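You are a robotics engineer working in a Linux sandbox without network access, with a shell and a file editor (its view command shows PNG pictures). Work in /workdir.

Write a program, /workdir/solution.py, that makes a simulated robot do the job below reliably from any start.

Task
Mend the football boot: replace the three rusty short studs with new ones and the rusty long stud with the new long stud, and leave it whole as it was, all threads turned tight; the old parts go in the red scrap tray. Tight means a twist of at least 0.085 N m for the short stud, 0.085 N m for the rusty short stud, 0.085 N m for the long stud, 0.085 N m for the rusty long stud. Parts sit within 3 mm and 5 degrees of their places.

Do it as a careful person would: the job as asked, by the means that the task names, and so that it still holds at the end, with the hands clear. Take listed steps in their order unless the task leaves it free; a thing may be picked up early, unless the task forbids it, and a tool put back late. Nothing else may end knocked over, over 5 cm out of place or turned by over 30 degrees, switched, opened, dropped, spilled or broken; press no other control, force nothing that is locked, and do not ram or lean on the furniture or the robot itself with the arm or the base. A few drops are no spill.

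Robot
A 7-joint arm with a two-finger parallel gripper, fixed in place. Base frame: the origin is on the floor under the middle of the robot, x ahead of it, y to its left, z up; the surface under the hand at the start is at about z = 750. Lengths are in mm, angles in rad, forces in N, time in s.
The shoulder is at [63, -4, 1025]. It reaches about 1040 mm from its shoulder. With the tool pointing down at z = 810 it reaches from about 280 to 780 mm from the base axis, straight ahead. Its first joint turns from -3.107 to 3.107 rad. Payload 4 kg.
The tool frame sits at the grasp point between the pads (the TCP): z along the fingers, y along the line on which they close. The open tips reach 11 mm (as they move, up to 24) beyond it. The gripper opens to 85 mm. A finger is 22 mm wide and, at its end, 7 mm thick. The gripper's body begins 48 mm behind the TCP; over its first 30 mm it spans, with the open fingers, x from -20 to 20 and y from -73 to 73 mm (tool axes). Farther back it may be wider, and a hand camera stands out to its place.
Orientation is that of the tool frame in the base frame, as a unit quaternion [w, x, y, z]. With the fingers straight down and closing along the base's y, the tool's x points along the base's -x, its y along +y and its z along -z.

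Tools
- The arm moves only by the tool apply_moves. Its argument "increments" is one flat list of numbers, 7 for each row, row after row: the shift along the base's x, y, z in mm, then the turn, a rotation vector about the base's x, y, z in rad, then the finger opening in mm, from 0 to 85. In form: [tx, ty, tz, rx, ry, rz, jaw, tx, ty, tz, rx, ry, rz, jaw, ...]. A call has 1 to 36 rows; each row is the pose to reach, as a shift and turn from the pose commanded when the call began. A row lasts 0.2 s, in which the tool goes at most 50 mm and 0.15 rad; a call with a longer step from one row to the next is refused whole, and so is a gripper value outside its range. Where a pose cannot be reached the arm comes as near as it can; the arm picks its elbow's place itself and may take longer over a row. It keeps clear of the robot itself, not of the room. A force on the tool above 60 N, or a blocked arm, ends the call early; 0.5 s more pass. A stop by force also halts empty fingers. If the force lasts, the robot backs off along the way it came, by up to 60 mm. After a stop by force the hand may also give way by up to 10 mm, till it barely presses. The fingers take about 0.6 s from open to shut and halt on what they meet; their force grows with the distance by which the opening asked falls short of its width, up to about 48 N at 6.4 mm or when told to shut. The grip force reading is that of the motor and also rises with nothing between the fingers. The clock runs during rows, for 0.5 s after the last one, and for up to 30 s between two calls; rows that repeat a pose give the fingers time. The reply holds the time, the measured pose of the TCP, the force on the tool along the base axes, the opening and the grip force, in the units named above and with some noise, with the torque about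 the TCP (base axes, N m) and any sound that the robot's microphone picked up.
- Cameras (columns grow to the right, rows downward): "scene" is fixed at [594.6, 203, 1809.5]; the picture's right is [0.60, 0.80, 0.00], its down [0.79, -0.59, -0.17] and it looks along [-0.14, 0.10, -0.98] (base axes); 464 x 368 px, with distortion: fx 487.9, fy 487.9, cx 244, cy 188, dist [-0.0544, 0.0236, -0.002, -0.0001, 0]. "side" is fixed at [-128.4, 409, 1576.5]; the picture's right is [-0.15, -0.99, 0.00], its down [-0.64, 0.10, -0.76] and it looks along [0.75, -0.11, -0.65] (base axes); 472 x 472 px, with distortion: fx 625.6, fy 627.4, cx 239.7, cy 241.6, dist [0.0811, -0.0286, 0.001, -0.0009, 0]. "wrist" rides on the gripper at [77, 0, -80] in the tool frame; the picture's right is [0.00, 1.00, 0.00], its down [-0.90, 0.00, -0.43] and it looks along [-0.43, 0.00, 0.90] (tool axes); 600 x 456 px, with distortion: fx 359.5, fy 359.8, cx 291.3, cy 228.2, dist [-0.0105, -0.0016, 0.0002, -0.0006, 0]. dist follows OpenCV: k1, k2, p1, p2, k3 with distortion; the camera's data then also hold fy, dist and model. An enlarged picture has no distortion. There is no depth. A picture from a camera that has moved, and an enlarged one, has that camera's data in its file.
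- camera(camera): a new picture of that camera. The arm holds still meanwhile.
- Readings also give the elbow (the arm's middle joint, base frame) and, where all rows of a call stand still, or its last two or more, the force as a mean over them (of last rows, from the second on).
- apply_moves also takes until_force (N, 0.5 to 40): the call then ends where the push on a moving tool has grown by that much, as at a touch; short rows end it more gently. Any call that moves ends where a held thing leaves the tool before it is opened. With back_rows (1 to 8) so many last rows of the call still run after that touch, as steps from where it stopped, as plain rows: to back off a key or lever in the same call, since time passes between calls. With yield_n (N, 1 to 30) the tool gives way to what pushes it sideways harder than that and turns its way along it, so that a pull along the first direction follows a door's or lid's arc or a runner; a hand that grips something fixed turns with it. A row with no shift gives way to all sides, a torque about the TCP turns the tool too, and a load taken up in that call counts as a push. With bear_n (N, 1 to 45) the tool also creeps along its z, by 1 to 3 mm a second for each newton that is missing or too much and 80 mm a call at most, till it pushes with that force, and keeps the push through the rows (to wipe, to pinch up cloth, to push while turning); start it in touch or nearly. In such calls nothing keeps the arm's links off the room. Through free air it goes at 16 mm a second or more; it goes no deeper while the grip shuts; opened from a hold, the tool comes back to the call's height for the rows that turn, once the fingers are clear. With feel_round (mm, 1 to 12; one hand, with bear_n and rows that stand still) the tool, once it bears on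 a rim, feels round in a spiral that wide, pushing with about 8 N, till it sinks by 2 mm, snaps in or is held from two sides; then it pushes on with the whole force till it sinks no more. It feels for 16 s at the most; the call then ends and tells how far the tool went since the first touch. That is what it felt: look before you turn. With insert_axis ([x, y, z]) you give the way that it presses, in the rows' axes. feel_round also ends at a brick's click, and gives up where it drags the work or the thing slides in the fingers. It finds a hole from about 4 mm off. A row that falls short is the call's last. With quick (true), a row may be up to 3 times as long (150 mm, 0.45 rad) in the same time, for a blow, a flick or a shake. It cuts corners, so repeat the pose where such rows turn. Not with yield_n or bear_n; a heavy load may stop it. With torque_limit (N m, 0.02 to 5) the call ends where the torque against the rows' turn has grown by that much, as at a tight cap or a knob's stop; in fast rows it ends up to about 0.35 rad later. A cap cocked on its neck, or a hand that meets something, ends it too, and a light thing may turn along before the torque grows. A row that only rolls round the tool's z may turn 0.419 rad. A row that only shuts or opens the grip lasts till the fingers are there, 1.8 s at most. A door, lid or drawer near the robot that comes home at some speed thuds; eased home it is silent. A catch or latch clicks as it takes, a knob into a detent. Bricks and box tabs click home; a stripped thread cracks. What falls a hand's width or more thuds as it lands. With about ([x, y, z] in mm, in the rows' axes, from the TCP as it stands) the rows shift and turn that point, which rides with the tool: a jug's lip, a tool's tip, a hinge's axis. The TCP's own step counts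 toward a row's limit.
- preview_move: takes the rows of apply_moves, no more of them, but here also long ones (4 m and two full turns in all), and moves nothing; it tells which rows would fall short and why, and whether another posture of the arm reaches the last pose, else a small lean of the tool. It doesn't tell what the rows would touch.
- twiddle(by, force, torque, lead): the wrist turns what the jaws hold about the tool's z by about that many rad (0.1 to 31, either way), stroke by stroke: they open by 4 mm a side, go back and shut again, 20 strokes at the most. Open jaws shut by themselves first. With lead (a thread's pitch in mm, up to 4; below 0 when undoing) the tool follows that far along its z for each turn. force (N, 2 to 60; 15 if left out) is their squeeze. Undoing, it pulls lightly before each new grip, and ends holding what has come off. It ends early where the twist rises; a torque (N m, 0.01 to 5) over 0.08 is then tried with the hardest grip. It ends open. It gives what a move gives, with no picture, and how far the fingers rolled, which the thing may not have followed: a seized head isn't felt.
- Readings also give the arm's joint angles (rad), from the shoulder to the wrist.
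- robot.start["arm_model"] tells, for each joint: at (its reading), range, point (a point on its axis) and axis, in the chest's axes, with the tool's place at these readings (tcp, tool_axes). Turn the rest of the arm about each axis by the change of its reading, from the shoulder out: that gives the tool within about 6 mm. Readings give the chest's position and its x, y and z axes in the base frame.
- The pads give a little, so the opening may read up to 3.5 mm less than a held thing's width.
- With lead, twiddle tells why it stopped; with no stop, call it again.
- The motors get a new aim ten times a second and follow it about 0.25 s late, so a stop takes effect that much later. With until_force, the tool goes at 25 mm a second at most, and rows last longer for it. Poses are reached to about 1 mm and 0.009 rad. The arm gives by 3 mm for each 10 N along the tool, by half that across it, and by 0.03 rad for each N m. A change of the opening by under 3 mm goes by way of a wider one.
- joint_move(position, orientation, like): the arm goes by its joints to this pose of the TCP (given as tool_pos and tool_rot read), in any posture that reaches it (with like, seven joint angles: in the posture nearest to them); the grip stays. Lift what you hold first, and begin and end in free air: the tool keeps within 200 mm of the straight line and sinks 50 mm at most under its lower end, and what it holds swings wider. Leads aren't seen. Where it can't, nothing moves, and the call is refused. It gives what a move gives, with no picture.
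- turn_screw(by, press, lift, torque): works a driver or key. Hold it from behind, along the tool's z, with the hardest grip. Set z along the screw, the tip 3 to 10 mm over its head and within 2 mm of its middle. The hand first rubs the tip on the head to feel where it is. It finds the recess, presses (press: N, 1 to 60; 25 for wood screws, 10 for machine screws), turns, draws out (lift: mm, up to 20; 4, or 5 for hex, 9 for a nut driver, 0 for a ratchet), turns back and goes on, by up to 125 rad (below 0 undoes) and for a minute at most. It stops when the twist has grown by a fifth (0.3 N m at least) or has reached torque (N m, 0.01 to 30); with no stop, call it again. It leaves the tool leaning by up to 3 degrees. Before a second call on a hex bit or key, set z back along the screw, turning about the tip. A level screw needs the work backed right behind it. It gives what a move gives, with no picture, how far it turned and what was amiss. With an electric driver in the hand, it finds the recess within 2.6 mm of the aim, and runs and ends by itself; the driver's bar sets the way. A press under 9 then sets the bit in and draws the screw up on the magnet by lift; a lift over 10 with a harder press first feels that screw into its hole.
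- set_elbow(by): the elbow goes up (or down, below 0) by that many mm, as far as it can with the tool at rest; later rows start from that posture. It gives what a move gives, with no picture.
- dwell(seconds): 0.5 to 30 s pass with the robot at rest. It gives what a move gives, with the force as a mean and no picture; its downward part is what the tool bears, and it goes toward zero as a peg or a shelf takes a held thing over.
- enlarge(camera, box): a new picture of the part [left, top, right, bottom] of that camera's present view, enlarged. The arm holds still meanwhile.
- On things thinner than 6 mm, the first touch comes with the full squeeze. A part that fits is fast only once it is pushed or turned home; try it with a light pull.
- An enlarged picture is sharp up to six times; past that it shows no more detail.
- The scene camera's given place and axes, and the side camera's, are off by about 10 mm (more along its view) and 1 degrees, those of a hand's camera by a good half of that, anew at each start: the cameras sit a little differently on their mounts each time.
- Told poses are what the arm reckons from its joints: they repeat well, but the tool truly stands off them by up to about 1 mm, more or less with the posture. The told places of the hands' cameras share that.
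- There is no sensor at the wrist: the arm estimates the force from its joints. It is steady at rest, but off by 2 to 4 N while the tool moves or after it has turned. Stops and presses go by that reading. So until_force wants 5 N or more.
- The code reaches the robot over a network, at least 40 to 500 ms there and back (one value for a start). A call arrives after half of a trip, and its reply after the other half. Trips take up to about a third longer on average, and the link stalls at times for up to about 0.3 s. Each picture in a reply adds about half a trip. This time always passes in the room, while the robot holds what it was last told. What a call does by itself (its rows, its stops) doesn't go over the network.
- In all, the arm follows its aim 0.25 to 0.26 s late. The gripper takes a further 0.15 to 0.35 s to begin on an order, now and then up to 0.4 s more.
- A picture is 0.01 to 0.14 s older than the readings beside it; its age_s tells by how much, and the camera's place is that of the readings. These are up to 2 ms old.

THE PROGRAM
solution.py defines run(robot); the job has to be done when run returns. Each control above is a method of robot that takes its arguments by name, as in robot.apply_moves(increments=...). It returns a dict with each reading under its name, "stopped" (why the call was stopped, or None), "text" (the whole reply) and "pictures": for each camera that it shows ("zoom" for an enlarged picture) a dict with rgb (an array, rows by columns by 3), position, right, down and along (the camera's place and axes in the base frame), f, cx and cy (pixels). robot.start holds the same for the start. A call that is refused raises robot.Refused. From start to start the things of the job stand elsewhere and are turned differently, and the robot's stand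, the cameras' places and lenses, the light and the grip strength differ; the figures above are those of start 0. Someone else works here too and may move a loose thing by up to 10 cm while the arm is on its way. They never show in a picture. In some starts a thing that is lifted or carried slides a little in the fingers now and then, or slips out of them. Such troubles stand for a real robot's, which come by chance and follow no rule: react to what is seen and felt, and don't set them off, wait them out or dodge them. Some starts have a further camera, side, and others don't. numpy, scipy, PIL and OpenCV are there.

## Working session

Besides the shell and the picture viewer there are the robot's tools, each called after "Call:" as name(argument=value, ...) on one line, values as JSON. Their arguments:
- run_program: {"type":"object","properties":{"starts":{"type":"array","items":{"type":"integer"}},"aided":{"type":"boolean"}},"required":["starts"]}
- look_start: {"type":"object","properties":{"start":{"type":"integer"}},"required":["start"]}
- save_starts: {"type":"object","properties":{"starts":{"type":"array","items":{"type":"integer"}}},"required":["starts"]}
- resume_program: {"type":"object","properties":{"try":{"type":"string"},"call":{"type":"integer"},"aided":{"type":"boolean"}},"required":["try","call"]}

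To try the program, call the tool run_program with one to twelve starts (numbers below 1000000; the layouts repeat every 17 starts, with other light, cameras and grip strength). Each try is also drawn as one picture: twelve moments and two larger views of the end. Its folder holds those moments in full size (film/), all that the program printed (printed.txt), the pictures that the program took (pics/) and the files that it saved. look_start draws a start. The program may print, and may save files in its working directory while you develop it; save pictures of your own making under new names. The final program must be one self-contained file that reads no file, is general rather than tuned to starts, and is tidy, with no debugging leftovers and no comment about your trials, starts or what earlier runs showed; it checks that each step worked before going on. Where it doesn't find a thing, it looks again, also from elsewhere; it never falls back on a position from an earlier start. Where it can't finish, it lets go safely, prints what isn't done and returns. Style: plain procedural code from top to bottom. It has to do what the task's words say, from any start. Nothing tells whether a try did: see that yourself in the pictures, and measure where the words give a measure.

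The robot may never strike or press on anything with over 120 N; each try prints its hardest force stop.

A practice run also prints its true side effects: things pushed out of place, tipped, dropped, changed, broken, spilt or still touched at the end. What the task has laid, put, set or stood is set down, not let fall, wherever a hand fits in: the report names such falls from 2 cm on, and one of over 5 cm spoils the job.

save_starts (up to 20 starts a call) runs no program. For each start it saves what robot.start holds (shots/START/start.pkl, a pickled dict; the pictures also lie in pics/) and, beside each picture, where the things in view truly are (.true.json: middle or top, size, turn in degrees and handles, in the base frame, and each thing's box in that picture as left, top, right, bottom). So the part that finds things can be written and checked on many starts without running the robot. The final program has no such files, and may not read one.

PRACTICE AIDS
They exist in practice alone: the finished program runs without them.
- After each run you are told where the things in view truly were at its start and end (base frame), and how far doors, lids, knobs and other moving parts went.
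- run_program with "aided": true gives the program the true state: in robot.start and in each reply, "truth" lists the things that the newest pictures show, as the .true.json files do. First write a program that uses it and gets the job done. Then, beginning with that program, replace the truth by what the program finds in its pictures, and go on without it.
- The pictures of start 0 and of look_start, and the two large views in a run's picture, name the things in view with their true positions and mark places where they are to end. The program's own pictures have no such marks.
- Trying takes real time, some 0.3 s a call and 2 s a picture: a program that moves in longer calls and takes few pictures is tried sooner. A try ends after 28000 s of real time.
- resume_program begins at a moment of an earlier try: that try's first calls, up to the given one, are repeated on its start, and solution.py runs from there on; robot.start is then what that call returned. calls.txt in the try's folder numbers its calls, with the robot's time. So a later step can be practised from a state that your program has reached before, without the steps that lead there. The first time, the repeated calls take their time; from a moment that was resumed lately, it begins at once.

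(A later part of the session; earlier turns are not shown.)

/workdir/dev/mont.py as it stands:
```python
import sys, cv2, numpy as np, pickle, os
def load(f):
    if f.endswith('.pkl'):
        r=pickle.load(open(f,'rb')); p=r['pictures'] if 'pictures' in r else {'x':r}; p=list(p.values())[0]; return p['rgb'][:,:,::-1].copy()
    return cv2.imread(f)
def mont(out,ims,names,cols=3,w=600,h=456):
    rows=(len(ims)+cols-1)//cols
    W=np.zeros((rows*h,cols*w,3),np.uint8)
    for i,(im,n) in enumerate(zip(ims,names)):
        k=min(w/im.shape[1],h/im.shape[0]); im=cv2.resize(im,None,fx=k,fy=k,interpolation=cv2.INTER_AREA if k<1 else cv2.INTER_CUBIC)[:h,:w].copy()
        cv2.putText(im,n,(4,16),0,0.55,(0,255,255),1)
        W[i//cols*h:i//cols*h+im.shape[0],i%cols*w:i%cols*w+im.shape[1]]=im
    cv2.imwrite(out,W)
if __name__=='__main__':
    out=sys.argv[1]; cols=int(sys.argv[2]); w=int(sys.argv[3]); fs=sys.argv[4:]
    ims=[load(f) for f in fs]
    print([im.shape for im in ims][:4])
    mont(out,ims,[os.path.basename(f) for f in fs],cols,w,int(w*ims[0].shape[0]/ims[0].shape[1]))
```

```bash
cd /workdir && cat src/d_move.py src/e_scene.py src/f_clear.py
```

```text
# ---------------------------------------------------------------- moving the arm

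class Trouble(Exception):
    """A step did not work."""


def measured(reply):
    return frame(reply["tool_pos"], Rotation.from_quat(np.roll(reply["tool_rot"], -1)).as_matrix())


def take_reply(job, reply):
    job.reply, job.aim = reply, measured(reply)
    return reply


def way(start, end, bulge=np.zeros(3)):
    """Poses from start to end, along a line or a bow, turning so that the wrist stays in its range."""
    (h0, lean0), (h1, lean1) = heading_and_lean(start), heading_and_lean(end)
    a, b = start[:3, 3], end[:3, 3]
    swing = wrap(h1 - h0)
    if abs(swing) > 0.3:
        swing = wrap(h1 - azimuth(b)) - wrap(h0 - azimuth(a)) + wrap(azimuth(b) - azimuth(a))
    length, angle = apart(a, b) + 4 * np.linalg.norm(bulge), abs(swing) + apart(lean0, lean1)
    count = int(max(length / 30, angle / 0.13)) + 1
    return [frame(a + t * (b - a) + 4 * t * (1 - t) * bulge, hand_turn(h0 + t * swing, lean0 + t * (lean1 - lean0)))
            for t in np.arange(1, count + 1) / count]


def increments(start, poses, jaw):
    return [float(value) for pose in poses for value in (
        *(pose[:3, 3] - start[:3, 3]), *Rotation.from_matrix(pose[:3, :3] @ start[:3, :3].T).as_rotvec(), jaw)]


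def follow(job, poses, **options):
    """Run through the poses. Returns why the arm stopped early, or None."""
    for first in range(0, len(poses), 20):
        part = poses[first:first + 20]
        reply = job.robot.apply_moves(increments=increments(job.aim, part, job.jaw), **options)
        job.reply, job.aim = reply, measured(reply) if reply["stopped"] else part[-1]
        if reply["stopped"]:
            return reply["stopped"]


def set_jaw(job, opening):
    job.jaw = opening
    follow(job, [job.aim])


def go(job, target, bulge=np.zeros(3), exact=False, **options):
    """A move through free air; an exact one is corrected by the measured pose."""
    for _ in range(3 if exact else 1):
        stopped = follow(job, way(job.aim, target, bulge) + [target], **options)
        job.aim = measured(job.reply)
        miss = apart(job.aim[:3, 3], target[:3, 3])
        if stopped or miss > 10:
            raise Trouble("the arm stopped on its way: %s" % stopped)
        if miss < 0.4:
            return


def straighten(job, pose):
    """Go to a pose in free air by the joints, with the elbow straight up."""
    toward = azimuth(pose[:3, 3])
    like = [toward, 0.4, 0, 1.4, 0, 1.3, wrap(heading_and_lean(pose)[0] - toward)]
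    turn = np.roll(Rotation.from_matrix(pose[:3, :3]).as_quat(), 1)
    take_reply(job, job.robot.joint_move(position=pose[:3, 3].tolist(), orientation=turn.tolist(),
                                         like=[float(angle) for angle in like]))


def as_shot(picture):
    axes = Rotation.from_matrix(np.array([picture["right"], picture["down"], picture["along"]]).T).as_matrix()
    return {"rgb": np.asarray(picture["rgb"], np.uint8), "pose": frame(picture["position"], axes),
            "f": picture["f"], "centre": np.array([picture["cx"], picture["cy"]])}


def photo(job, point=None, span=0.0):
    """An undistorted picture from the hand camera: its whole view, or span mm around a point."""
    lens = job.lens
    size = np.array(lens["rgb"].shape[1::-1], float)
    box, corner = size, np.zeros(2)
    if point is not None:
        view = dict(lens, pose=measured(job.reply) @ job.mount)
        wide = span * lens["f"] / np.linalg.norm(point - view["pose"][:3, 3])
        box = size * np.clip(wide / size[0], 1 / 6, 1)
        corner = np.clip(project(view, point) - box / 2, 0, size - box)
    reply = job.robot.enlarge(camera="wrist", box=[int(v) for v in (*corner, *(corner + box))])
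    shot = as_shot(reply["pictures"]["zoom"])
    shot["tool"] = shot["pose"] @ np.linalg.inv(GIVEN_MOUNT)
    shot["pose"] = shot["tool"] @ job.mount
    return shot


def calibrate(job):
    """Find how the hand camera really sits, from its view of the finger pads."""
    shots = []
    for opening in (58, 38, 18):
        set_jaw(job, opening)
        take_reply(job, job.robot.dwell(seconds=0.5))
        shot = photo(job, carry(job.aim, [0, 0, 2]), opening + 55)
        shots.append(dict(shot, pose=GIVEN_MOUNT, opening=job.reply["width"]))
    tries = [(*slide(shots[-1], pad_outline, frame(LENS + depth * UP), 35, 4.0), depth) for depth in range(-27, 28, 3)]
    _, shift, depth = max(tries, key=lambda found: found[0])
    guess = frame(LENS + on_level(shots[-1], project(shots[-1], depth * UP) + shift, depth))
    pose, score = snap(shots, pad_outline, guess, np.diag([8, 8, 8, 0.012, 0.012, 0.012]), (16, 12, 8, 8, 5, 3, 2, 2))
    if score > 0.6:
        job.mount = frame(LENS) @ np.linalg.inv(pose) @ GIVEN_MOUNT
    return score > 0.6


# ---------------------------------------------------------------- finding things

def tints(rgb, white):
    """Per pixel: how much redder than green and how much bluer than red it is, in logs, with white as neutral."""
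    light = np.log(rgb.astype(np.float32) + 4) - white
    return light[..., 0] - light[..., 1], light[..., 2] - light[..., 0]


def white_of(shots):
    light = np.log(np.concatenate([shot["rgb"][::4, ::4].reshape(-1, 3) for shot in shots]) + 4.0)
    light = light[light.mean(1) > np.median(light)]
    return np.median(light - light.mean(1, keepdims=True), axis=0).astype(np.float32)


def find_stripe(shot, height):
    """The blue stripe on the white sole, as a frame with x pointing away from the robot; or None."""
    blue = cv2.GaussianBlur(tints(shot["rgb"], white_of([shot]))[1], (0, 0), 0.7) > 0.35
    grey = shot["rgb"].min(2).astype(float)
    count, labels, stats, _ = cv2.connectedComponentsWithStats(blue.astype(np.uint8))
    best, best_score = None, 0.75
    for label in 1 + np.flatnonzero(stats[1:, cv2.CC_STAT_AREA] > 40):
        points = on_level(shot, np.argwhere(labels == label)[:, ::-1], height)
        middle = points.mean(0)
        spread, axes = np.linalg.eigh(np.cov(points[:, :2].T))
        wide, long = np.sqrt(12 * abs(spread))
        if 60 < long < 115 and wide < 0.22 * long:
            pose = frame(middle, spin(UP * bearing(axes[:, 0] * np.sign(axes[:, 0] @ middle[:2]))))
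            beside = project(shot, carry(pose, [(x, y, 0) for x in (-15, 15) for y in range(-30, 31, 10)]))
            around = cv2.remap(grey, *beside.T[:, None].astype(np.float32), cv2.INTER_LINEAR)
            score = np.percentile(around, 25) / np.percentile(grey, 80)
            if score > best_score:
                best, best_score = pose, score
    return best


def overhead(place, heading):
    """The tool's pose with the hand camera looking straight down on a place, from well above the bench."""
    turn = pitched(heading, 25.5 * DEG)
    return frame([place[0], place[1], TABLE + SURVEY] - turn @ LENS, turn)


def sweep(job, nearer, half_length):
    """A row of overlapping pictures along the boot."""
    set_jaw(job, 85)
    shots, stops = [], np.arange(-half_length, half_length + 1, 30)
    if carry(np.linalg.inv(job.boot), job.aim[:3, 3])[1] > 0:
        stops = stops[::-1]
    for index, along in enumerate(stops):
        place = carry(job.boot, [-nearer - 70 + 45 * (index % 3), along, 0])
        go(job, overhead(place, bearing(job.boot[:3, 0])))
        shots.append(photo(job))
    set_jaw(job, OPEN)
    return shots


def beyond_fingers(shots):
    """The pixels that the fingers do not cover in a row of pictures."""
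    dark = np.max([shot["rgb"].max(2) for shot in shots], axis=0) < 0.75 * np.median(shots[0]["rgb"])
    return cv2.dilate(dark.astype(np.uint8), np.ones((9, 9))) == 0


def sample(image, pixels):
    pixels = np.asarray(pixels, np.float32)
    return cv2.remap(image, pixels[..., 0], pixels[..., 1], cv2.INTER_LINEAR)


def point_cloud(shots):
    """Points on the edges of whatever stands on the bench, by matching neighbouring pictures level by level."""
    free, looks = beyond_fingers(shots), []
    for shot in shots:
        light, slopes = np.log(shot["rgb"].astype(np.float32) + 30).mean(2), []
        for blur in (0.9, 2.2):
            soft = cv2.GaussianBlur(light, (0, 0), blur)
            slope = np.dstack([cv2.Sobel(soft, -1, *order, scale=blur / 8) for order in ((1, 0), (0, 1))])
            slopes.append(slope / (np.linalg.norm(slope, axis=2, keepdims=True) + 0.02))
        looks.append(np.dstack(slopes) * free[..., None])
    heights = TABLE + SURVEY - 1 / np.linspace(1 / (SURVEY + 10), 1 / (SURVEY - 260), 160)
    clouds = []
    for index, shot in enumerate(shots):
        pixels = np.argwhere((np.linalg.norm(edges(shot), axis=2) > 0.5) & free)[::2, ::-1][:30000]
        mine = looks[index][pixels[:, 1], pixels[:, 0]]
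        points = on_level(shot, pixels, heights[:, None, None]).astype(np.float32)
        fits = []
        for other in sorted(range(len(shots)), key=lambda other: abs(other - index))[1:7]:
            gap = sample(looks[other], project(shots[other], points)) - mine
            fits.append(np.maximum(1 - np.einsum("hpc,hpc->hp", gap, gap) / (mine ** 2).sum(1), 0))
        fits = np.sort(fits, axis=0)[2:].mean(0)
        fits = fits[:, cKDTree(pixels).query(pixels, 6)[1]].mean(2)
        best = fits.argmax(0)
        rival = np.where(abs(np.arange(len(heights))[:, None] - best) > 6, fits, 0).max(0)
        sure = (fits.max(0) > 0.5) & (fits.max(0) > rival + 0.1)
        weights = np.where(abs(np.arange(len(heights))[:, None] - best) <= 2, fits, 0)[:, sure] ** 4
        clouds.append(on_level(shot, pixels[sure], (heights @ weights / weights.sum(0))[:, None]))
    cloud = np.concatenate(clouds)
    cloud = cloud[sum(cKDTree(part).query(cloud, distance_upper_bound=3)[0] < 3 for part in clouds) >= 3]
    return cloud[cKDTree(cloud).query(cloud, [14])[0][:, 0] < 5]


def lumps(cloud, low, high):
    """The middles of the small dense clusters that stand up between two heights, the densest first."""
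    cloud, found = cloud[(cloud[:, 2] > low) & (cloud[:, 2] < high)], []
    tree = cKDTree(cloud[:, :2])
    counts = tree.query_ball_point(cloud[:, :2], 9, return_length=True)
    while counts.max(initial=0) > 40:
        middle = cloud[counts.argmax()]
        for _ in range(3):
            members = cloud[tree.query_ball_point(middle[:2], 11)]
            middle = members.mean(0)
        counts[counts.argmax()] = counts[tree.query_ball_point(middle[:2], 20)] = 0
        if members[:, 2].std() > 2 and all(np.linalg.norm(middle - other) > 15 for other in found):
            found.append(middle)
    return found



# ---------------------------------------------------------------- keeping clear

def thinned(points):
    """One point for each 6 mm cube that holds any."""
    cells = (points // 6).astype(np.int64) @ [2 ** 40, 2 ** 20, 1]
    _, group, counts = np.unique(cells, return_inverse=True, return_counts=True)
    return np.stack([np.bincount(group, column) / counts for column in points.T], 1)


def obstacles(cloud, floor=TABLE + 8):
    """The points seen and the hidden space under them. A fourth column gives the leeway that grows with the depth."""
    solid = np.concatenate([np.c_[cloud - depth * UP, np.full(len(cloud), 0.15 * depth)] for depth in range(0, 81, 8)])
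    solid = solid[solid[:, 2] > floor]
    return solid[np.unique((solid[:, :3] // 4).astype(np.int64) @ [2 ** 40, 2 ** 20, 1], return_index=True)[1]]


def without(cloud, place):
    return cloud[apart(cloud, place) > 20]


def clearance(points, poses, enough=0.0):
    """The least gap, up to ROOM, that the hand keeps from the obstacles and the table at these poses.
    It stops at a gap that is not enough."""
    middle_x, half_x, half_y, rounding, middle_z, half_z, margin = HAND.T
    least = ROOM
    for pose in poses:
        local = (points[:, :3] - pose[:3, 3]) @ pose[:3, :3]
        close = (abs(local[:, 0] - 25) < 100) & (abs(local[:, 1]) < 90) & (local[:, 2] < 45)
        x, y, z = local[close].T[..., None]
        x, y, z = abs(x - middle_x) - half_x, abs(y) - half_y, abs(z - middle_z) - half_z
        beside = np.hypot(np.maximum(x, 0), np.maximum(y, 0)) + np.minimum(np.maximum(x, y), 0) - rounding
        gaps = np.where(z > 0, np.hypot(np.maximum(beside, 0), z), beside) - margin + points[close, 3:]
        rise = pose[2]
        lowest = (rise[3] + rise[0] * middle_x + rise[2] * middle_z - abs(rise[:3]) @ [half_x, half_y, half_z]
                  - rounding * np.hypot(*rise[:2]))
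        least = min(least, gaps.min(initial=ROOM), (lowest - margin - TABLE)[2:].min())
        if least <= enough:
            break
    return least


def roll_of(pose):
    """About how far the last joint is from the middle of its range."""
    return wrap(heading_and_lean(pose)[0] - azimuth(pose[:3, 3]))


def in_reach(pose):
    """Whether the arm, with its elbow up, reaches a pose within the ranges of its elbow and wrist."""
    wrist = carry(pose, [0, 0, -TOOL_LENGTH]) - SHOULDER
    span = np.linalg.norm(wrist)
    if not 255 < span < 730 or abs(roll_of(pose)) > 168 * DEG:
        return False
    dip = np.arccos((span ** 2 + FOREARM ** 2 - UPPER_ARM ** 2) / (2 * span * FOREARM))
    return spin(level(bearing(wrist) + 90 * DEG) * dip) @ unit(wrist) @ pose[:3, 2] > np.cos(2.0)


def travel(job, target):
    """Go to a pose over the things on the bench, on the flattest bow that is clear."""
    points = obstacles(job.cloud)
    inward = UP - level(azimuth((job.aim[:3, 3] + target[:3, 3]) / 2))
    bows = []
    for bulge in (0 * UP, 30 * UP, 35 * inward, 70 * UP, 80 * inward, 130 * UP):
        poses = way(job.aim, target, bulge)[:-1]
        gap = clearance(points, [shifted(pose, drop * UP) for pose in poses for drop in (0, -8)])
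        bows.append((gap > 0, all(map(in_reach, poses)), gap, bulge))
        if bows[-1][:3] == (True, True, ROOM):
            break
    clear, _, _, bulge = max(bows, key=lambda bow: bow[:3])
    if not clear:
        raise Trouble("there is no clear way")
    go(job, target, bulge)


def route(job, pose, back):
    """The poses on the way down to a pose: at travelling height, near it, just over it and there."""
    over = shifted(pose, 10 * UP)
    climb = max(25, (job.sole + 75 - over[2, 3]) / back[2])
    return [shifted(over, climb * back), shifted(over, 25 * back), over, pose]


def plan(job, points, options):
    """Choose among options, each a cost and the poses of some work, by the room that they leave.
    Returns the routes to the first and to the last pose of the best one."""
    found = []
    for cost, poses in sorted(options, key=lambda option: option[0]):
        enough = max(found[-1][0] + cost, 0) if len(found) == 8 else 0
        if enough >= ROOM:
            break
        if not all(map(in_reach, poses)) or clearance(points, poses, enough) <= enough:
            continue
        choices = []
        for slant in (0, 0.5, 1):
            routes = [route(job, pose, unit(UP - slant * (pose[:3, 2] + UP))) for pose in (poses[0], poses[-1])]
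            passed = poses + [pose for far, _, over, _ in routes[:len(poses)] for pose in [over] + way(over, far)]
            if all(map(in_reach, passed)):
                choices.append((clearance(points, passed, enough), routes))
        gap, routes = max(choices, key=lambda choice: choice[0], default=(0, None))
        if gap > enough:
            found = sorted(found + [(gap - cost, routes)], key=lambda choice: -choice[0])[:8]
    for _, routes in found:
        poses = way(job.aim, routes[0][0])[::-4][::-1] + routes[0][1:] + routes[1][::-1]
        if "fall short" not in job.robot.preview_move(increments=increments(job.aim, poses, job.jaw))["text"]:
            return routes
    raise Trouble("the hand finds no room")


def leave(job):
    """Go back up the route that the hand came down."""
    poses, job.route = [job.aim], job.route or []
    for pose in job.route[::-1]:
        if pose[2, 3] > job.aim[2, 3] + 3:
            poses += way(poses[-1], frame(pose[:3, 3], job.aim[:3, :3]))
    job.route = None
    follow(job, poses + poses[-1:])
    job.aim = measured(job.reply)
```

```bash
cd /workdir && cat src/g_look.py src/h_hand.py
```

```text
# ---------------------------------------------------------------- looking at studs and the tray

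def redness(job, shot):
    return cv2.GaussianBlur(tints(shot["rgb"], job.white)[0], (0, 0), 1)


def red_map(job, shots, middle, half):
    """A 2 mm grid on the level of the tray's rim, and how many of the pictures show red at each point."""
    x, y = np.mgrid[-half:half:2, -half:half:2]
    grid = np.dstack([middle[0] + x, middle[1] + y, np.full(x.shape, TRAY_RIM)])
    return grid, np.sum([sample(redness(job, shot), project(shot, grid)) > 0.6 for shot in shots], axis=0)


def survey(job, nearer=0.0, half_length=300.0):
    """Map the bench: its obstacles, the sole's height, the tray and the places where loose studs may be."""
    shots = sweep(job, nearer, half_length)
    cloud, job.white = point_cloud(shots), white_of(shots)
    x, y, _ = carry(np.linalg.inv(job.boot), cloud).T
    stripe = cloud[(abs(x) < 12) & (abs(y) < 40), 2]
    if len(stripe) < 20:
        raise Trouble("the boot is not where it seemed to be")
    job.sole = np.median(stripe)
    job.on_sole = lumps(cloud[(abs(x) < 75) & (abs(y) < 170)], job.sole + 8, job.sole + 35)
    places = lumps(cloud[x < 80], TABLE + 6, TABLE + 45)
    if job.cloud is not None:
        fresh = cloud[cKDTree(job.cloud).query(cloud)[0] > 6]
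        places = lumps(fresh, TABLE + 4, job.sole + 35)[:5] + places
    job.spots = []
    for place in places:
        if all(apart(place, other.place) > 22 for other in job.spots + job.sockets):
            job.spots.append(SimpleNamespace(place=place, stud=None))
    job.cloud = thinned(cloud)
    grid, votes = red_map(job, shots, job.boot[:3, 3], 500)
    votes = cv2.GaussianBlur(votes.astype(np.float32), (0, 0), 12)
    job.tray = grid.reshape(-1, 3)[votes.argmax()]


def viewpoints(job, place):
    """Poses from which the hand camera has a clear sight of a place, each with its line of sight."""
    points, heading, views = obstacles(without(job.cloud, place), place[2] + 10), azimuth(place), []
    ahead = hand_turn(heading) @ [-np.sin(13 * DEG), 0, np.cos(13 * DEG)]
    for lean, side in [(0, 0)] + [(lean, side) for lean in (15, 30) for side in (90, -90, 45, 135, -45, -135, 0, 180)]:
        sight = spin(level(heading + side * DEG) * lean * DEG) @ -UP
        turn = spin(swing_between(ahead, sight)) @ hand_turn(heading)
        pose = frame(place + sight * (job.sole + 200 - place[2]) / sight[2] - turn @ LENS, turn)
        if in_reach(pose) and clearance(points, [pose]) == ROOM:
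            hiding = np.count_nonzero(np.linalg.norm(np.cross(points[:, :3] - place, sight), axis=1) < 13)
            views.append((min(hiding, 20) * 3 + lean / 4, pose, sight))
    if len(views) < 2:
        raise Trouble("the camera cannot get a view")
    return sorted(views, key=lambda view: view[0])


def crossing(shots, pixels):
    """The point nearest to the rays through one pixel of each picture."""
    eyes = [shot["pose"][:3, 3] for shot in shots]
    rays = [unit(on_level(shot, pixel, 0) - eye) for shot, pixel, eye in zip(shots, pixels, eyes)]
    across = [np.eye(3) - np.outer(ray, ray) for ray in rays]
    return np.linalg.solve(sum(across), sum(matrix @ eye for matrix, eye in zip(across, eyes)))


def identify(job, shots, place):
    """The stud that the pictures show near a place, standing or lying; or None."""
    best = SimpleNamespace(score=0.0)
    for tilt, kind in sorted((tilt, kind) for kind in LENGTH for tilt in RESTING_TILTS[kind]):
        if tilt > 0 and best.score > 0.6:
            break
        outline, guesses = stud_outline(kind), []
        for yaw in range(0, 360, 10) if tilt % 180 else range(0, 60, 6):
            turn = Rotation.from_euler("ZYZ", [yaw, tilt, 30], degrees=True).as_matrix()
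            pose = frame(place - 7 * turn[:, 2], turn)
            scores, shifts = zip(*(slide(shot, outline, pose, 18) for shot in shots))
            origin = crossing(shots, [project(shot, pose[:3, 3]) + shift for shot, shift in zip(shots, shifts)])
            if apart(origin, pose[:3, 3]) < 30:
                guesses.append((sum(scores), frame(origin, turn)))
        for _, guess in sorted(guesses, key=lambda guess: -guess[0])[:2]:
            pose, score = snap(shots, outline, guess, np.diag([3, 3, 3, 0, 0, 0.15])[[0, 1, 2, 5]])
            if score > best.score:
                best = SimpleNamespace(score=score, pose=pose, kind=kind)
    if best.score < 0.45:
        return None
    body = carry(best.pose, np.mgrid[-3:4, -3:4, 4:13].reshape(1, 3, -1).transpose(0, 2, 1))
    best.redness = np.mean([np.median(sample(redness(job, shot), project(shot, body))) for shot in shots])
    best.rusty = best.redness > 0.16
    best.place = carry(best.pose, 7 * UP)
    return best


def look(job, place):
    """Look at a place from two sides. Returns the stud that is there, or None."""
    views = viewpoints(job, place)
    pairs = [(a[0] + b[0] + abs(np.arccos(a[2] @ b[2]) / DEG - 30), a[1], b[1])
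             for index, a in enumerate(views) for b in views[:index]]
    _, *poses = min(pairs, key=lambda pair: pair[0])
    shots = []
    for pose in sorted(poses, key=lambda pose: apart(pose[:3, 3], job.aim[:3, 3])):
        travel(job, pose)
        shots.append(photo(job, place, 85))
    return identify(job, shots, place)


def find_loose(job, kind, rusty):
    """A loose stud of a kind, at the places already seen or after mapping the bench anew."""
    for count, area in ((6, None), (10, (0, 300)), (20, (110, 420))):
        if area:
            survey(job, *area)
        for spot in sorted(job.spots[:count], key=lambda spot: spot.place @ job.boot[:3, 0]):
            if spot.stud and (spot.stud.kind, spot.stud.rusty) != (kind, rusty):
                continue
            spot.stud = look(job, spot.place)
            if spot.stud is None:
                job.spots.remove(spot)
            elif (spot.stud.kind, spot.stud.rusty) == (kind, rusty):
                return spot
    raise Trouble("no loose %s%s stud is in sight" % ("rusty " * rusty, kind))


# ---------------------------------------------------------------- holding studs

def grip(stud, heading, pitch, gap=0.8):
    """The tool's pose with the pads on a stud's hexagon and their lower corner gap mm over what the stud rests on.
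    A lying stud that is to be stood up is taken with the very ends of the pads."""
    tilt, turn, side = tilt_of(stud.pose), pitched(heading, pitch), 1 if pitch >= 0 else -1
    high = FLAT * np.sin(tilt) + HEX / 2 * abs(np.cos(tilt)) - gap
    beyond = -PAD_HALF * np.cos(2 * pitch) * abs(np.cos(2 * pitch))
    if tilt > 10 * DEG and pitch > 0:
        beyond = (2 - high * np.cos(pitch)) / np.sin(pitch)
    corner = carry(stud.pose, HEX / 2 * UP) - high * UP + side * beyond * level(heading)
    return frame(corner - turn @ [-side * PAD_HALF, 0, fingertip(16)], turn)


def grips(stud):
    """The grips on a loose stud from which it can be stood upright, each with its cost."""
    tilt, options = tilt_of(stud.pose) / DEG, []
    if tilt < 10:
        ways = [(bearing(stud.pose[:3, 0]) + twist * DEG, pitch, abs(pitch) / 12 + abs((twist + 30) % 60 - 30) / 10)
                for twist in range(0, 360, 6) for pitch in (-20, -10, 0, 6, 12, 20, 30, 40, 50, 60, 66)]
    else:
        ways = [(bearing(-stud.pose[:3, 2]), pitch, abs(tilt - pitch) / 4)
                for pitch in range(63, 30, -6) if tilt - pitch < 52]
    for heading, pitch, cost in ways:
        pose = grip(stud, heading, pitch * DEG)
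        options.append((cost + abs(roll_of(pose)), [pose]))
    return options


def around(job, stud):
    """The obstacles that matter to a hand on this stud."""
    return obstacles(without(job.cloud, stud.place), carry(stud.pose, HEX / 2 * UP)[2] + 3)


def take_hold(job, stud, options):
    """Come down on a stud by the best of the grips, aim anew from close by, and shut the fingers."""
    (far, near, over, there), _ = plan(job, around(job, stud), options)
    travel(job, far)
    job.route = [far, near, over]
    go(job, near, until_force=15)
    shot, outline, origin = photo(job, stud.place, 60), stud_outline(stud.kind), stud.pose[:3, 3]
    shift = on_level(shot, project(shot, origin) + slide(shot, outline, stud.pose, 9)[1], origin[2]) - origin
    pose, score = snap([shot], outline, shifted(stud.pose, shift), np.diag([3, 3, 0, 0, 0, 0.1])[[0, 1, 5]])
    if score < 0.4:
        raise Trouble("the stud is no longer there")
    fix = pose @ np.linalg.inv(stud.pose)
    job.route[2] = fix @ over
    go(job, fix @ over, exact=True, until_force=15)
    go(job, fix @ there, exact=True, until_force=15)
    hold = np.linalg.inv(job.aim) @ pose
    hold[1, 3] = 0
    stud.pose, stud.hold, job.held = pose, hold, stud
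    set_jaw(job, 0)
    feel_hold(job)
    if job.reply["width"] < 17:
        stud.hold = hold @ frame(turn=spin(UP * wrap(6 * (bearing(hold[1, :2]) - 90 * DEG)) / 6))


def feel_hold(job):
    if not 13 < job.reply["width"] < 20.5:
        job.held = None
        raise Trouble("the fingers do not hold the stud")


def let_go(job):
    job.held = None
    set_jaw(job, OPEN)
    leave(job)


def see_hold(job):
    """Look how the stud sits between the fingers."""
    feel_hold(job)
    stud = job.held
    shot = photo(job, carry(job.aim @ stud.hold, 7 * UP), 50)
    shot["pose"], outline, fits = job.mount, stud_outline(stud.kind), []
    for pitch in np.arange(-30, 31, 10) * DEG:
        guess = frame(carry(stud.hold, HEX / 2 * UP), spin([0, pitch, 0]) @ stud.hold[:3, :3]) @ frame(-HEX / 2 * UP)
        freedom = [(2, 0, 0, 0, 0, 0), (0, 0, 2, 0, 0, 0), (0, 0, 0, 0, 0.15, 0), (0, 0, 0, *0.1 * guess[:3, 2])]
        pose, score = snap([shot], outline, guess, freedom, (24, 16, 8, 5, 3, 2))
        fits.append((score - 0.1 * abs(pitch), pose))
    score, pose = max(fits, key=lambda fit: fit[0])
    if score > 0.35:
        stud.hold = pose


def bring(job, points, options):
    """Carry the held stud to where the best of the options takes it, and lower it till it touches.
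    Returns how far short of that place it touched, and the option's way out."""
    (far, near, over, there), out = plan(job, points, options)
    target = there @ job.held.hold
    travel(job, far)
    feel_hold(job)
    job.route = [far, near, over]
    go(job, near, until_force=15)
    see_hold(job)
    pose = target @ np.linalg.inv(job.held.hold)
    if apart(pose[:3, :3], there[:3, :3]).max() > 12 * DEG:
        raise Trouble("the stud has turned in the fingers")
    go(job, shifted(pose, 9 * UP), exact=True, until_force=15)
    if not follow(job, [shifted(job.aim, -0.8 * step * UP) for step in range(1, 21)], until_force=9):
        raise Trouble("the stud touches nothing")
    feel_hold(job)
    return job.aim[2, 3] - pose[2, 3], out


def pick_up(job, kind, rusty):
    """Find a loose stud and lift it, held so that it can be stood upright."""
    spot = find_loose(job, kind, rusty)
    stud = spot.stud
    take_hold(job, stud, grips(stud))
    job.spots.remove(spot)
    job.cloud = without(job.cloud, stud.place)
    leave(job)
    see_hold(job)
```

```bash
cd /workdir && cat src/i_job.py src/z_run.py dev/build.sh dev/x1.py dev/log.py dev/trace.py dev/short.sh
```

```text
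# ---------------------------------------------------------------- the steps of the job

def in_socket(job, socket):
    """The stud that stands in a socket, or None."""
    stud = look(job, socket.place)
    if stud and tilt_of(stud.pose) < 10 * DEG and apart(stud.place[:2], socket.place[:2]) < 4:
        return stud


def turn_stud(job, stud, way_round, stop, **options):
    """Grip a stud on the boot and turn it in (way_round 1) or out (-1) till the wrist reports that stop."""
    poses = [grip(stud, heading, 0, 2.0) for heading in bearing(stud.pose[:3, 0]) + np.arange(6) * 60 * DEG]
    take_hold(job, stud, [(5 * abs(roll_of(pose) - way_round * 70 * DEG), [pose]) for pose in poses])
    job.held = None
    for _ in range(6):
        reply = take_reply(job, job.robot.twiddle(by=way_round * 4 * np.pi, force=30, lead=way_round * PITCH, **options))
        if stop in reply["text"]:
            return
    raise Trouble("the stud turns without end")


def unscrew(job, stud):
    turn_stud(job, stud, -1, "has come off")
    job.held = stud
    leave(job)
    see_hold(job)


def scrap(job):
    """Set the held stud down on a bare part of the tray's floor."""
    travel(job, viewpoints(job, job.tray)[0][1])
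    feel_hold(job)
    grid, red = red_map(job, [photo(job)], job.tray, 170)
    room = 2 * cv2.distanceTransform(red.astype(np.uint8), cv2.DIST_L2, 5)
    if room.max() < 15:
        survey(job)
        raise Trouble("the tray is not in sight")
    labels = cv2.connectedComponents(red.astype(np.uint8))[1]
    floor = (labels == labels.flat[room.argmax()]).astype(np.uint8)
    job.tray = grid[floor > 0].mean(0)
    costs = np.where((floor > 0) & (room >= 15), np.maximum(24 - room, 0) / 2 - apart(grid, job.tray) / 50, np.inf)
    options, centre = [], carry(job.held.hold, HEX / 2 * UP)
    while costs.min() < np.inf and len(options) < 800:
        cost, spot = costs.min(), grid.reshape(-1, 3)[costs.argmin()]
        costs[apart(grid, spot) < 12] = np.inf
        for roll in range(-150, 151, 30):
            for pitch in (0, 15, -15):
                turn = pitched(azimuth(spot) + roll * DEG, pitch * DEG)
                options.append((cost + abs(pitch) / 4 + abs(roll) / 100,
                                [frame([*spot[:2], TRAY_FLOOR + 10] - turn @ centre, turn)]))
    walls = grid[cv2.dilate(floor, np.ones((3, 3))) > floor]
    bring(job, obstacles(np.concatenate([job.cloud[job.cloud[:, 2] > TRAY_RIM + 10], walls])), options)
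    let_go(job)


def start_thread(job, socket):
    """Put the held stud's shank into a socket and turn it till its thread takes."""
    stroke, options = np.linspace(0, -60 * DEG, 4), []
    for yaw in np.arange(0, 360, 10) * DEG:
        poses = [frame(socket.seat + THREAD * UP, spin((yaw + angle) * UP)) @ np.linalg.inv(job.held.hold)
                 for angle in stroke]
        if abs(roll_of(poses[-1]) - roll_of(poses[0])) < np.pi:
            options.append((abs(roll_of(poses[0])) + abs(roll_of(poses[-1])), poses))
    short, out = bring(job, obstacles(without(job.cloud, socket.place), socket.seat[2] + 4), options)
    if abs(short) > 3:
        raise Trouble("the stud does not find the socket")
    touching = job.aim
    pressed = [turned(shifted(touching, -1.5 * UP), socket.seat, angle) for angle in np.linspace(0, stroke[-1], 10)]
    job.route = out[:3]
    follow(job, pressed + [shifted(pressed[-1], 1.5 * UP)] * 3)
    resting = job.reply["wrist_force"][2]
    follow(job, [shifted(job.aim, 2.5 * UP)] * 3)
    if resting - job.reply["wrist_force"][2] < 4:
        raise Trouble("the thread has not taken")
    follow(job, [shifted(job.aim, -2.5 * UP)] * 2)
    let_go(job)


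def take_out(job, socket):
    if not job.held:
        stud = in_socket(job, socket)
        if stud:
            unscrew(job, stud)
        else:
            pick_up(job, socket.kind, True)
    scrap(job)


def put_in(job, socket):
    stud = None if job.held else in_socket(job, socket)
    if not stud:
        if not job.held:
            pick_up(job, socket.kind, False)
        start_thread(job, socket)
        stud = in_socket(job, socket)
        if not stud:
            raise Trouble("the new stud is not in its socket")
    turn_stud(job, stud, 1, "rose to the torque", torque=TWIST)
    let_go(job)
    stud = in_socket(job, socket)
    if not stud or abs(stud.pose[2, 3] - socket.seat[2]) > 2:
        raise Trouble("the new stud is not seated")


def persist(job, step, *arguments):
    """Do a step; where it goes wrong, back off and try again. Returns whether it worked."""
    for _ in range(5):
        try:
            step(job, *arguments)
            return True
        except (Trouble, job.robot.Refused) as trouble:
            print("%s: %s" % (step.__name__.replace("_", " "), trouble))
            if not job.held:
                set_jaw(job, OPEN)
            leave(job)
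    return False


def get_ready(job):
    """Find the boot, check the hand camera, map the bench and find the rusty studs."""
    job.boot = find_stripe(as_shot(job.robot.camera(camera="scene")["pictures"]["scene"]), TABLE + 155)
    straighten(job, overhead(carry(job.boot, [-75, 0, 0]), bearing(job.boot[:3, 0])))
    if not calibrate(job):
        raise Trouble("the fingers are not seen well")
    survey(job)
    studs = [stud for stud in (look(job, place) for place in job.on_sole) if stud]
    job.sockets = [SimpleNamespace(place=stud.place, seat=stud.pose[:3, 3], kind=stud.kind, rusty=stud.rusty)
                   for stud in studs]
    if sorted(stud.kind for stud in studs if stud.rusty) != ["long", "short", "short", "short"]:
        raise Trouble("the four rusty studs are not all in sight")


def new_job(robot):
    job = SimpleNamespace(robot=robot, jaw=85, mount=GIVEN_MOUNT, lens=as_shot(robot.start["pictures"]["wrist"]),
                          cloud=None, sockets=[], held=None, route=None)
    take_reply(job, robot.start)
    return job


def run(robot):
    job = new_job(robot)
    if not persist(job, get_ready):
        print("Not done: no stud is replaced.")
        return
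    for socket in sorted((socket for socket in job.sockets if socket.rusty), key=lambda socket: LENGTH[socket.kind]):
        if not (persist(job, take_out, socket) and persist(job, put_in, socket)):
            print("Not done")
            break
    travel(job, overhead(carry(job.boot, [-150, 0, 0]), bearing(job.boot[:3, 0])))
#!/bin/bash
cd /workdir; cat src/[a-z]_*.py dev/log.py dev/trace.py "$@" > solution.py; python3 -m pyflakes solution.py 2>/dev/null | grep -v "redefinition\|imported but"; python3 -c "import ast;ast.parse(open('/workdir/solution.py').read())"


def run(robot):
    job=new_job(robot)
    if not persist(job,get_ready): return
    def shift_one(job,kind):
        if not job.held: pick_up(job,kind,False)
        job.scrapped=job.held
        scrap(job)
    for kind in ('short','short','short','long'):
        print(kind,persist(job,shift_one,job.kindx if 0 else kind), round(job.reply['t']))
        if job.held: break

# DEV ONLY
import pickle, re, time
class Logged:
    def __init__(s,robot): s.r=robot; s.start=robot.start; s.Refused=robot.Refused; s.f=open('log.txt','w'); s.n=0
    def __getattr__(s,name):
        def call(**kw):
            s.n+=1
            try: r=getattr(s.r,name)(**kw)
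            except s.Refused as e:
                s.f.write('#%d %s REFUSED %s\n'%(s.n,name,e)); s.f.flush(); raise
            k={a:(len(b)//7 if a=='increments' else b) for a,b in kw.items() if a not in('orientation','like','position','camera')}
            if 'increments' in kw: k['last']=np.round(kw['increments'][-7:],2).tolist()
            txt=' ; '.join(l for l in r['text'].split('\n') if not l.startswith(('chest','elbow','pictures','joints allow','truth','tool_rot')))
            s.f.write('#%d %s %s | %s\n'%(s.n,name,k,txt)); s.f.flush()
            s.last=r
            if 'truth' in r: s.truth=r['truth']
            return r
        return call
def note(job,*a):
    job.robot.f.write('    >> '+' '.join(str(np.round(x,2).tolist()) if isinstance(x,(np.ndarray,float,np.floating)) else str(x) for x in a)+'\n'); job.robot.f.flush()
def keep(name,obj):
    def strip(o):
        if isinstance(o,dict): return {k:strip(v) for k,v in o.items() if k not in ('edges','soft') and not isinstance(k,float)}
        if isinstance(o,list): return [strip(v) for v in o]
        return o
    pickle.dump(strip(obj),open(name+'.pkl','wb'))


# DEV tracing
_n=[0]
def _truths(job,place,rad=14):
    return [t for t in getattr(job.robot,'truth',[]) if 'stud' in t['name'] and 'rack' not in t['name'] and 'centre' in t and np.linalg.norm(np.array(t['centre'])-place)<rad]
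def _cmp(job,stud,pose):
    c=carry(pose,[0,0,(LENGTH[stud.kind]-SHANK)/2])
    ts=_truths(job,c)
    return ' '.join('TRUTH %s err %s yaw %s(%.0f) tilt %s(%.0f)'%(t['name'],np.round(c-t['centre'],1).tolist(),t['yaw'],bearing(pose[:3,0])/DEG,t['tilt'],tilt_of(pose)/DEG) for t in ts)
_identify=identify
def identify(job,shots,place):
    t0=time.process_time(); s=_identify(job,shots,place); _n[0]+=1
    keep('id%03d'%_n[0],dict(shots=shots,place=place,white=job.white,truth=_truths(job,place,25)))
    if s: note(job,'identify id%03d'%_n[0],place,s.kind,s.rusty,s.score,float(s.redness),s.pose[:3,3],'tilt',tilt_of(s.pose)/DEG,_cmp(job,s,s.pose),'cpu',time.process_time()-t0)
    else: note(job,'identify id%03d'%_n[0],place,None,[t['name'] for t in _truths(job,place,25)],'cpu',time.process_time()-t0)
    return s
_snap=snap; _last={}
def snap(shots,outline,pose,*a):
    r=_snap(shots,outline,pose,*a); _last.setdefault('all',[]).append((shots,pose,r)); _last['all']=_last['all'][-30:]; return r
_see_hold=see_hold
def see_hold(job):
    before=job.held.hold.copy(); _last['all']=[]; _see_hold(job); _n[0]+=1; h=job.held.hold
    keep('hold%03d'%_n[0],dict(shots=_last['all'][-1][0],before=before,after=h,kind=job.held.kind,tool=job.aim))
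    note(job,'hold%03d'%_n[0],before[:3,3],'->',h[:3,3],'pitch',np.arctan2(before[0,2],-before[2,2])/DEG,'->',np.arctan2(h[0,2],-h[2,2])/DEG,'best',max(r[2][1] for r in _last['all']),_cmp(job,job.held,job.aim@h))
_take_hold=take_hold
def take_hold(job,stud,options):
    before=stud.pose.copy(); _last['all']=[]
    try: _take_hold(job,stud,options)
    finally:
        if _last['all']:
            _n[0]+=1; shots,guess,(pose,score)=_last['all'][-1]
            keep('close%03d'%_n[0],dict(shots=shots,before=before,after=pose,kind=stud.kind))
            note(job,'close%03d'%_n[0],'moved',pose[:3,3]-before[:3,3],'score',score,'width',job.reply['width'],_cmp(job,stud,pose))
_plan=plan
def plan(job,points,options):
    t0=time.process_time(); r=_plan(job,points,options); p=r[0][-1]; h,l=heading_and_lean(p)
    note(job,'plan',p[:3,3],'roll',roll_of(p)/DEG,'pitch',l@level(h-90*DEG)/DEG,'far',r[0][0][:3,3],'gap',float(clearance(points,r[0])),'cpu',time.process_time()-t0)
    return r
_survey=survey
def survey(job,*a):
    _survey(job,*a); _n[0]+=1
    keep('map%03d'%_n[0],dict(cloud=job.cloud,boot=job.boot,sole=job.sole,tray=job.tray,mount=job.mount,white=job.white,spots=[s.place for s in job.spots]))
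    note(job,'survey sole',job.sole,'tray',job.tray,'on sole',len(job.on_sole),'spots',np.array([s.place for s in job.spots[:8]]).round())
_bring=bring
def bring(job,*a):
    r=_bring(job,*a); note(job,'bring short',r[0]); return r
_init=Trouble.__init__
def _tinit(s,*a):
    Exception.__init__(s,*a); f=_last.get('f')
    if f: f.write('    >> TROUBLE %s\n'%(a,)); f.flush()
Trouble.__init__=_tinit
_new_job=new_job
def new_job(robot):
    robot=Logged(robot); _last['f']=robot.f
    return _new_job(robot)
#!/bin/bash
sed -e 's/; tool_rot[^;]*//' -e 's/tool_pos: //' -e 's/wrist_force/F/' -e 's/grasp_force/G/' -e 's/joint angles/q/' -e 's/torque:/T/' -e 's/mean force/mF/' -e 's/width:/w/' "$@"
```

View /workdir/start0/pics/000_side.png

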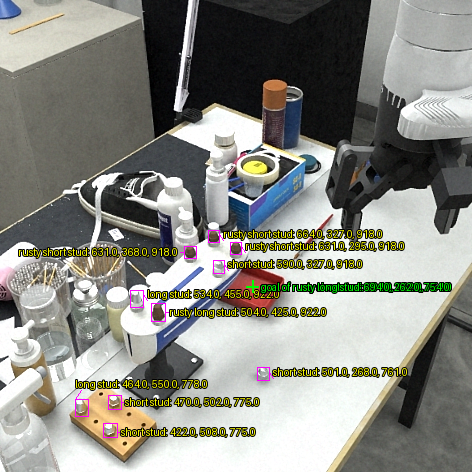

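```bash
cd /workdir && ls runs dev my | head -150 && nproc && free -g && cat dev/t.py dev/t18.py
```

```text
dev:
base.py
base2.py
build.sh
e1.py
e2.py
e3.py
e4.py
e5.py
e6.py
e7.py
e8.py
geo.py
lay.py
log.py
mont.py
short.sh
t.py
t1.py
t10.py
t11.py
t12.py
t13.py
t14.py
t15.py
t16.py
t17.py
t18.py
t2.py
t3.py
t4.py
t5.py
t6.py
t7.py
t8.py
t9.py
trace.py
vis.py
x1.py

my:
all_scene0.png
all_scene1.png
all_side0.png
all_side1.png
all_wrist0.png
all_wrist1.png
bootcloud.npy
cloud0.npy
cloud11.npy
cloud3.npy
cloud4.npy
cloud5.npy
cloud8.npy
elev.png
m.png
rack.png
sides.png

runs:
002_start11
003_start0
004_start2
005_start2
006_start2
007_start1
007_start11
007_start15
007_start2
007_start5
008_start11
008_start15
009_start15
010_start0
010_start11
010_start13
010_start4
010_start5
010_start6
010_start8
011_start11
011_start3
011_start5
011_start8
012_start2
013_start2
013_start8
2
               total        used        free      shared  buff/cache   available
Mem:               3           0           3           0           0           3
Swap:              0           0           0
import sys, pickle, glob, numpy as np, cv2
sys.path.insert(0,'/workdir/dev')
exec(''.join(open(f).read() for f in sorted(glob.glob('/workdir/src/[a-y]_*.py'))))
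from mont import mont
def raw(f):
    r=pickle.load(open(f,'rb')); p=list(r['pictures'].values())[0]
    A=np.array([p['right'],p['down'],p['along']]).T; A=Rotation.from_matrix(A).as_matrix()
    return dict(rgb=p['rgb'],pose=frame(p['position'],A),f=p['f'],centre=np.array([p['cx'],p['cy']]),truth=r.get('truth'))
NOM=GIVEN_MOUNT
def overlay(shot,outline,pose,k=1):
    im=cv2.resize(shot['rgb'][:,:,::-1].copy(),None,fx=k,fy=k)
    for u in drawn(shot,outline,pose)[1]: cv2.circle(im,tuple(np.round(((u+.5)*k-.5)*8).astype(int)),5,(0,255,0),-1,cv2.LINE_AA,3)
    return im
def edgeim(shot):
    e=edges(shot); h=np.dstack([(np.arctan2(e[...,1],e[...,0])%(2*np.pi))*90/np.pi,np.full(e.shape[:2],150),255*np.linalg.norm(e,axis=2)]).astype(np.uint8)
    return cv2.cvtColor(h,cv2.COLOR_HSV2BGR)
def calib(st,names=(('fing50',50.),('fing20',20.))):
    shots=[]
    for n,w in names:
        s=raw('/workdir/runs/007_start%d/%s.pkl'%(st,n)); s['pose']=NOM.copy(); s['opening']=w; shots.append(s)
    best=max((( *slide(shots[-1],pad_outline,frame(LENS+UP*dz),35,4.),dz) for dz in range(-27,28,3)),key=lambda t:t[0])
    t=on_level(shots[-1],project(shots[-1],UP*best[2])+best[1],best[2])
    pose=frame(LENS+t)
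    fr=np.diag([8,8,8,.012,.012,.012])
    pose,sc=snap(shots,pad_outline,pose,fr,(16,12,8,8,5,3,2,2,2))
    mount=np.linalg.inv(pose@frame(-LENS))@NOM
    return mount,sc,shots,pose,best
def shot_of(f,mount):
    s=raw(f); s['tool']=s['pose']@np.linalg.inv(NOM); s['pose']=s['tool']@mount; return s
LEVEL=np.diag([3,3,0,0,0,.2])[[0,1,5]]
def find_up(s,kind,z,xy):
    o=stud_outline(kind)
    c=[(*slide(s,o,frame([*xy,z],spin(UP*a))),a) for a in np.arange(0,60,6)*DEG]
    sc,px,a=max(c,key=lambda t:t[0])
    p,q=snap([s],o,frame(on_level(s,px,z),spin(UP*a)),LEVEL)
    return p,sc,q
def surv(st,run='011'): return pickle.load(open('/workdir/runs/%s_start%d/survey.pkl'%(run,st),'rb'))
def topview(cloud,boot,k=1.1):
    im=np.zeros((int(480*k),int(800*k),3),np.uint8)
    q=carry(np.linalg.inv(boot),cloud); o=np.argsort(cloud[:,2]); q=q[o]; z=cloud[o,2]
    col=cv2.applyColorMap(np.clip((z-740)/240*255,0,255).astype(np.uint8)[:,None],cv2.COLORMAP_TURBO)[:,0]
    u=((400-q[:,1])*k).astype(int); v=((220-q[:,0])*k).astype(int); ok=(u>0)&(v>0)&(u<im.shape[1]-1)&(v<im.shape[0]-1)
    for du in (0,1):
        for dv in (0,1): im[v[ok]+dv,u[ok]+du]=col[ok]
    return im
exec(open('/workdir/dev/t.py').read())
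ims=[]
for f in sys.argv[1:]:
    d=pickle.load(open(f,'rb')); s=d['shots'][0]; o=stud_outline(d['kind'])
    ims+= [s['rgb'][:,:,::-1],overlay(s,o,d['before']),overlay(s,o,d['after'])]
ims=[cv2.resize(i,(500,380)) for i in ims]
cv2.imwrite('/workdir/my/m.png',np.vstack([np.hstack(ims[i:i+3]) for i in range(0,len(ims),3)]))
```

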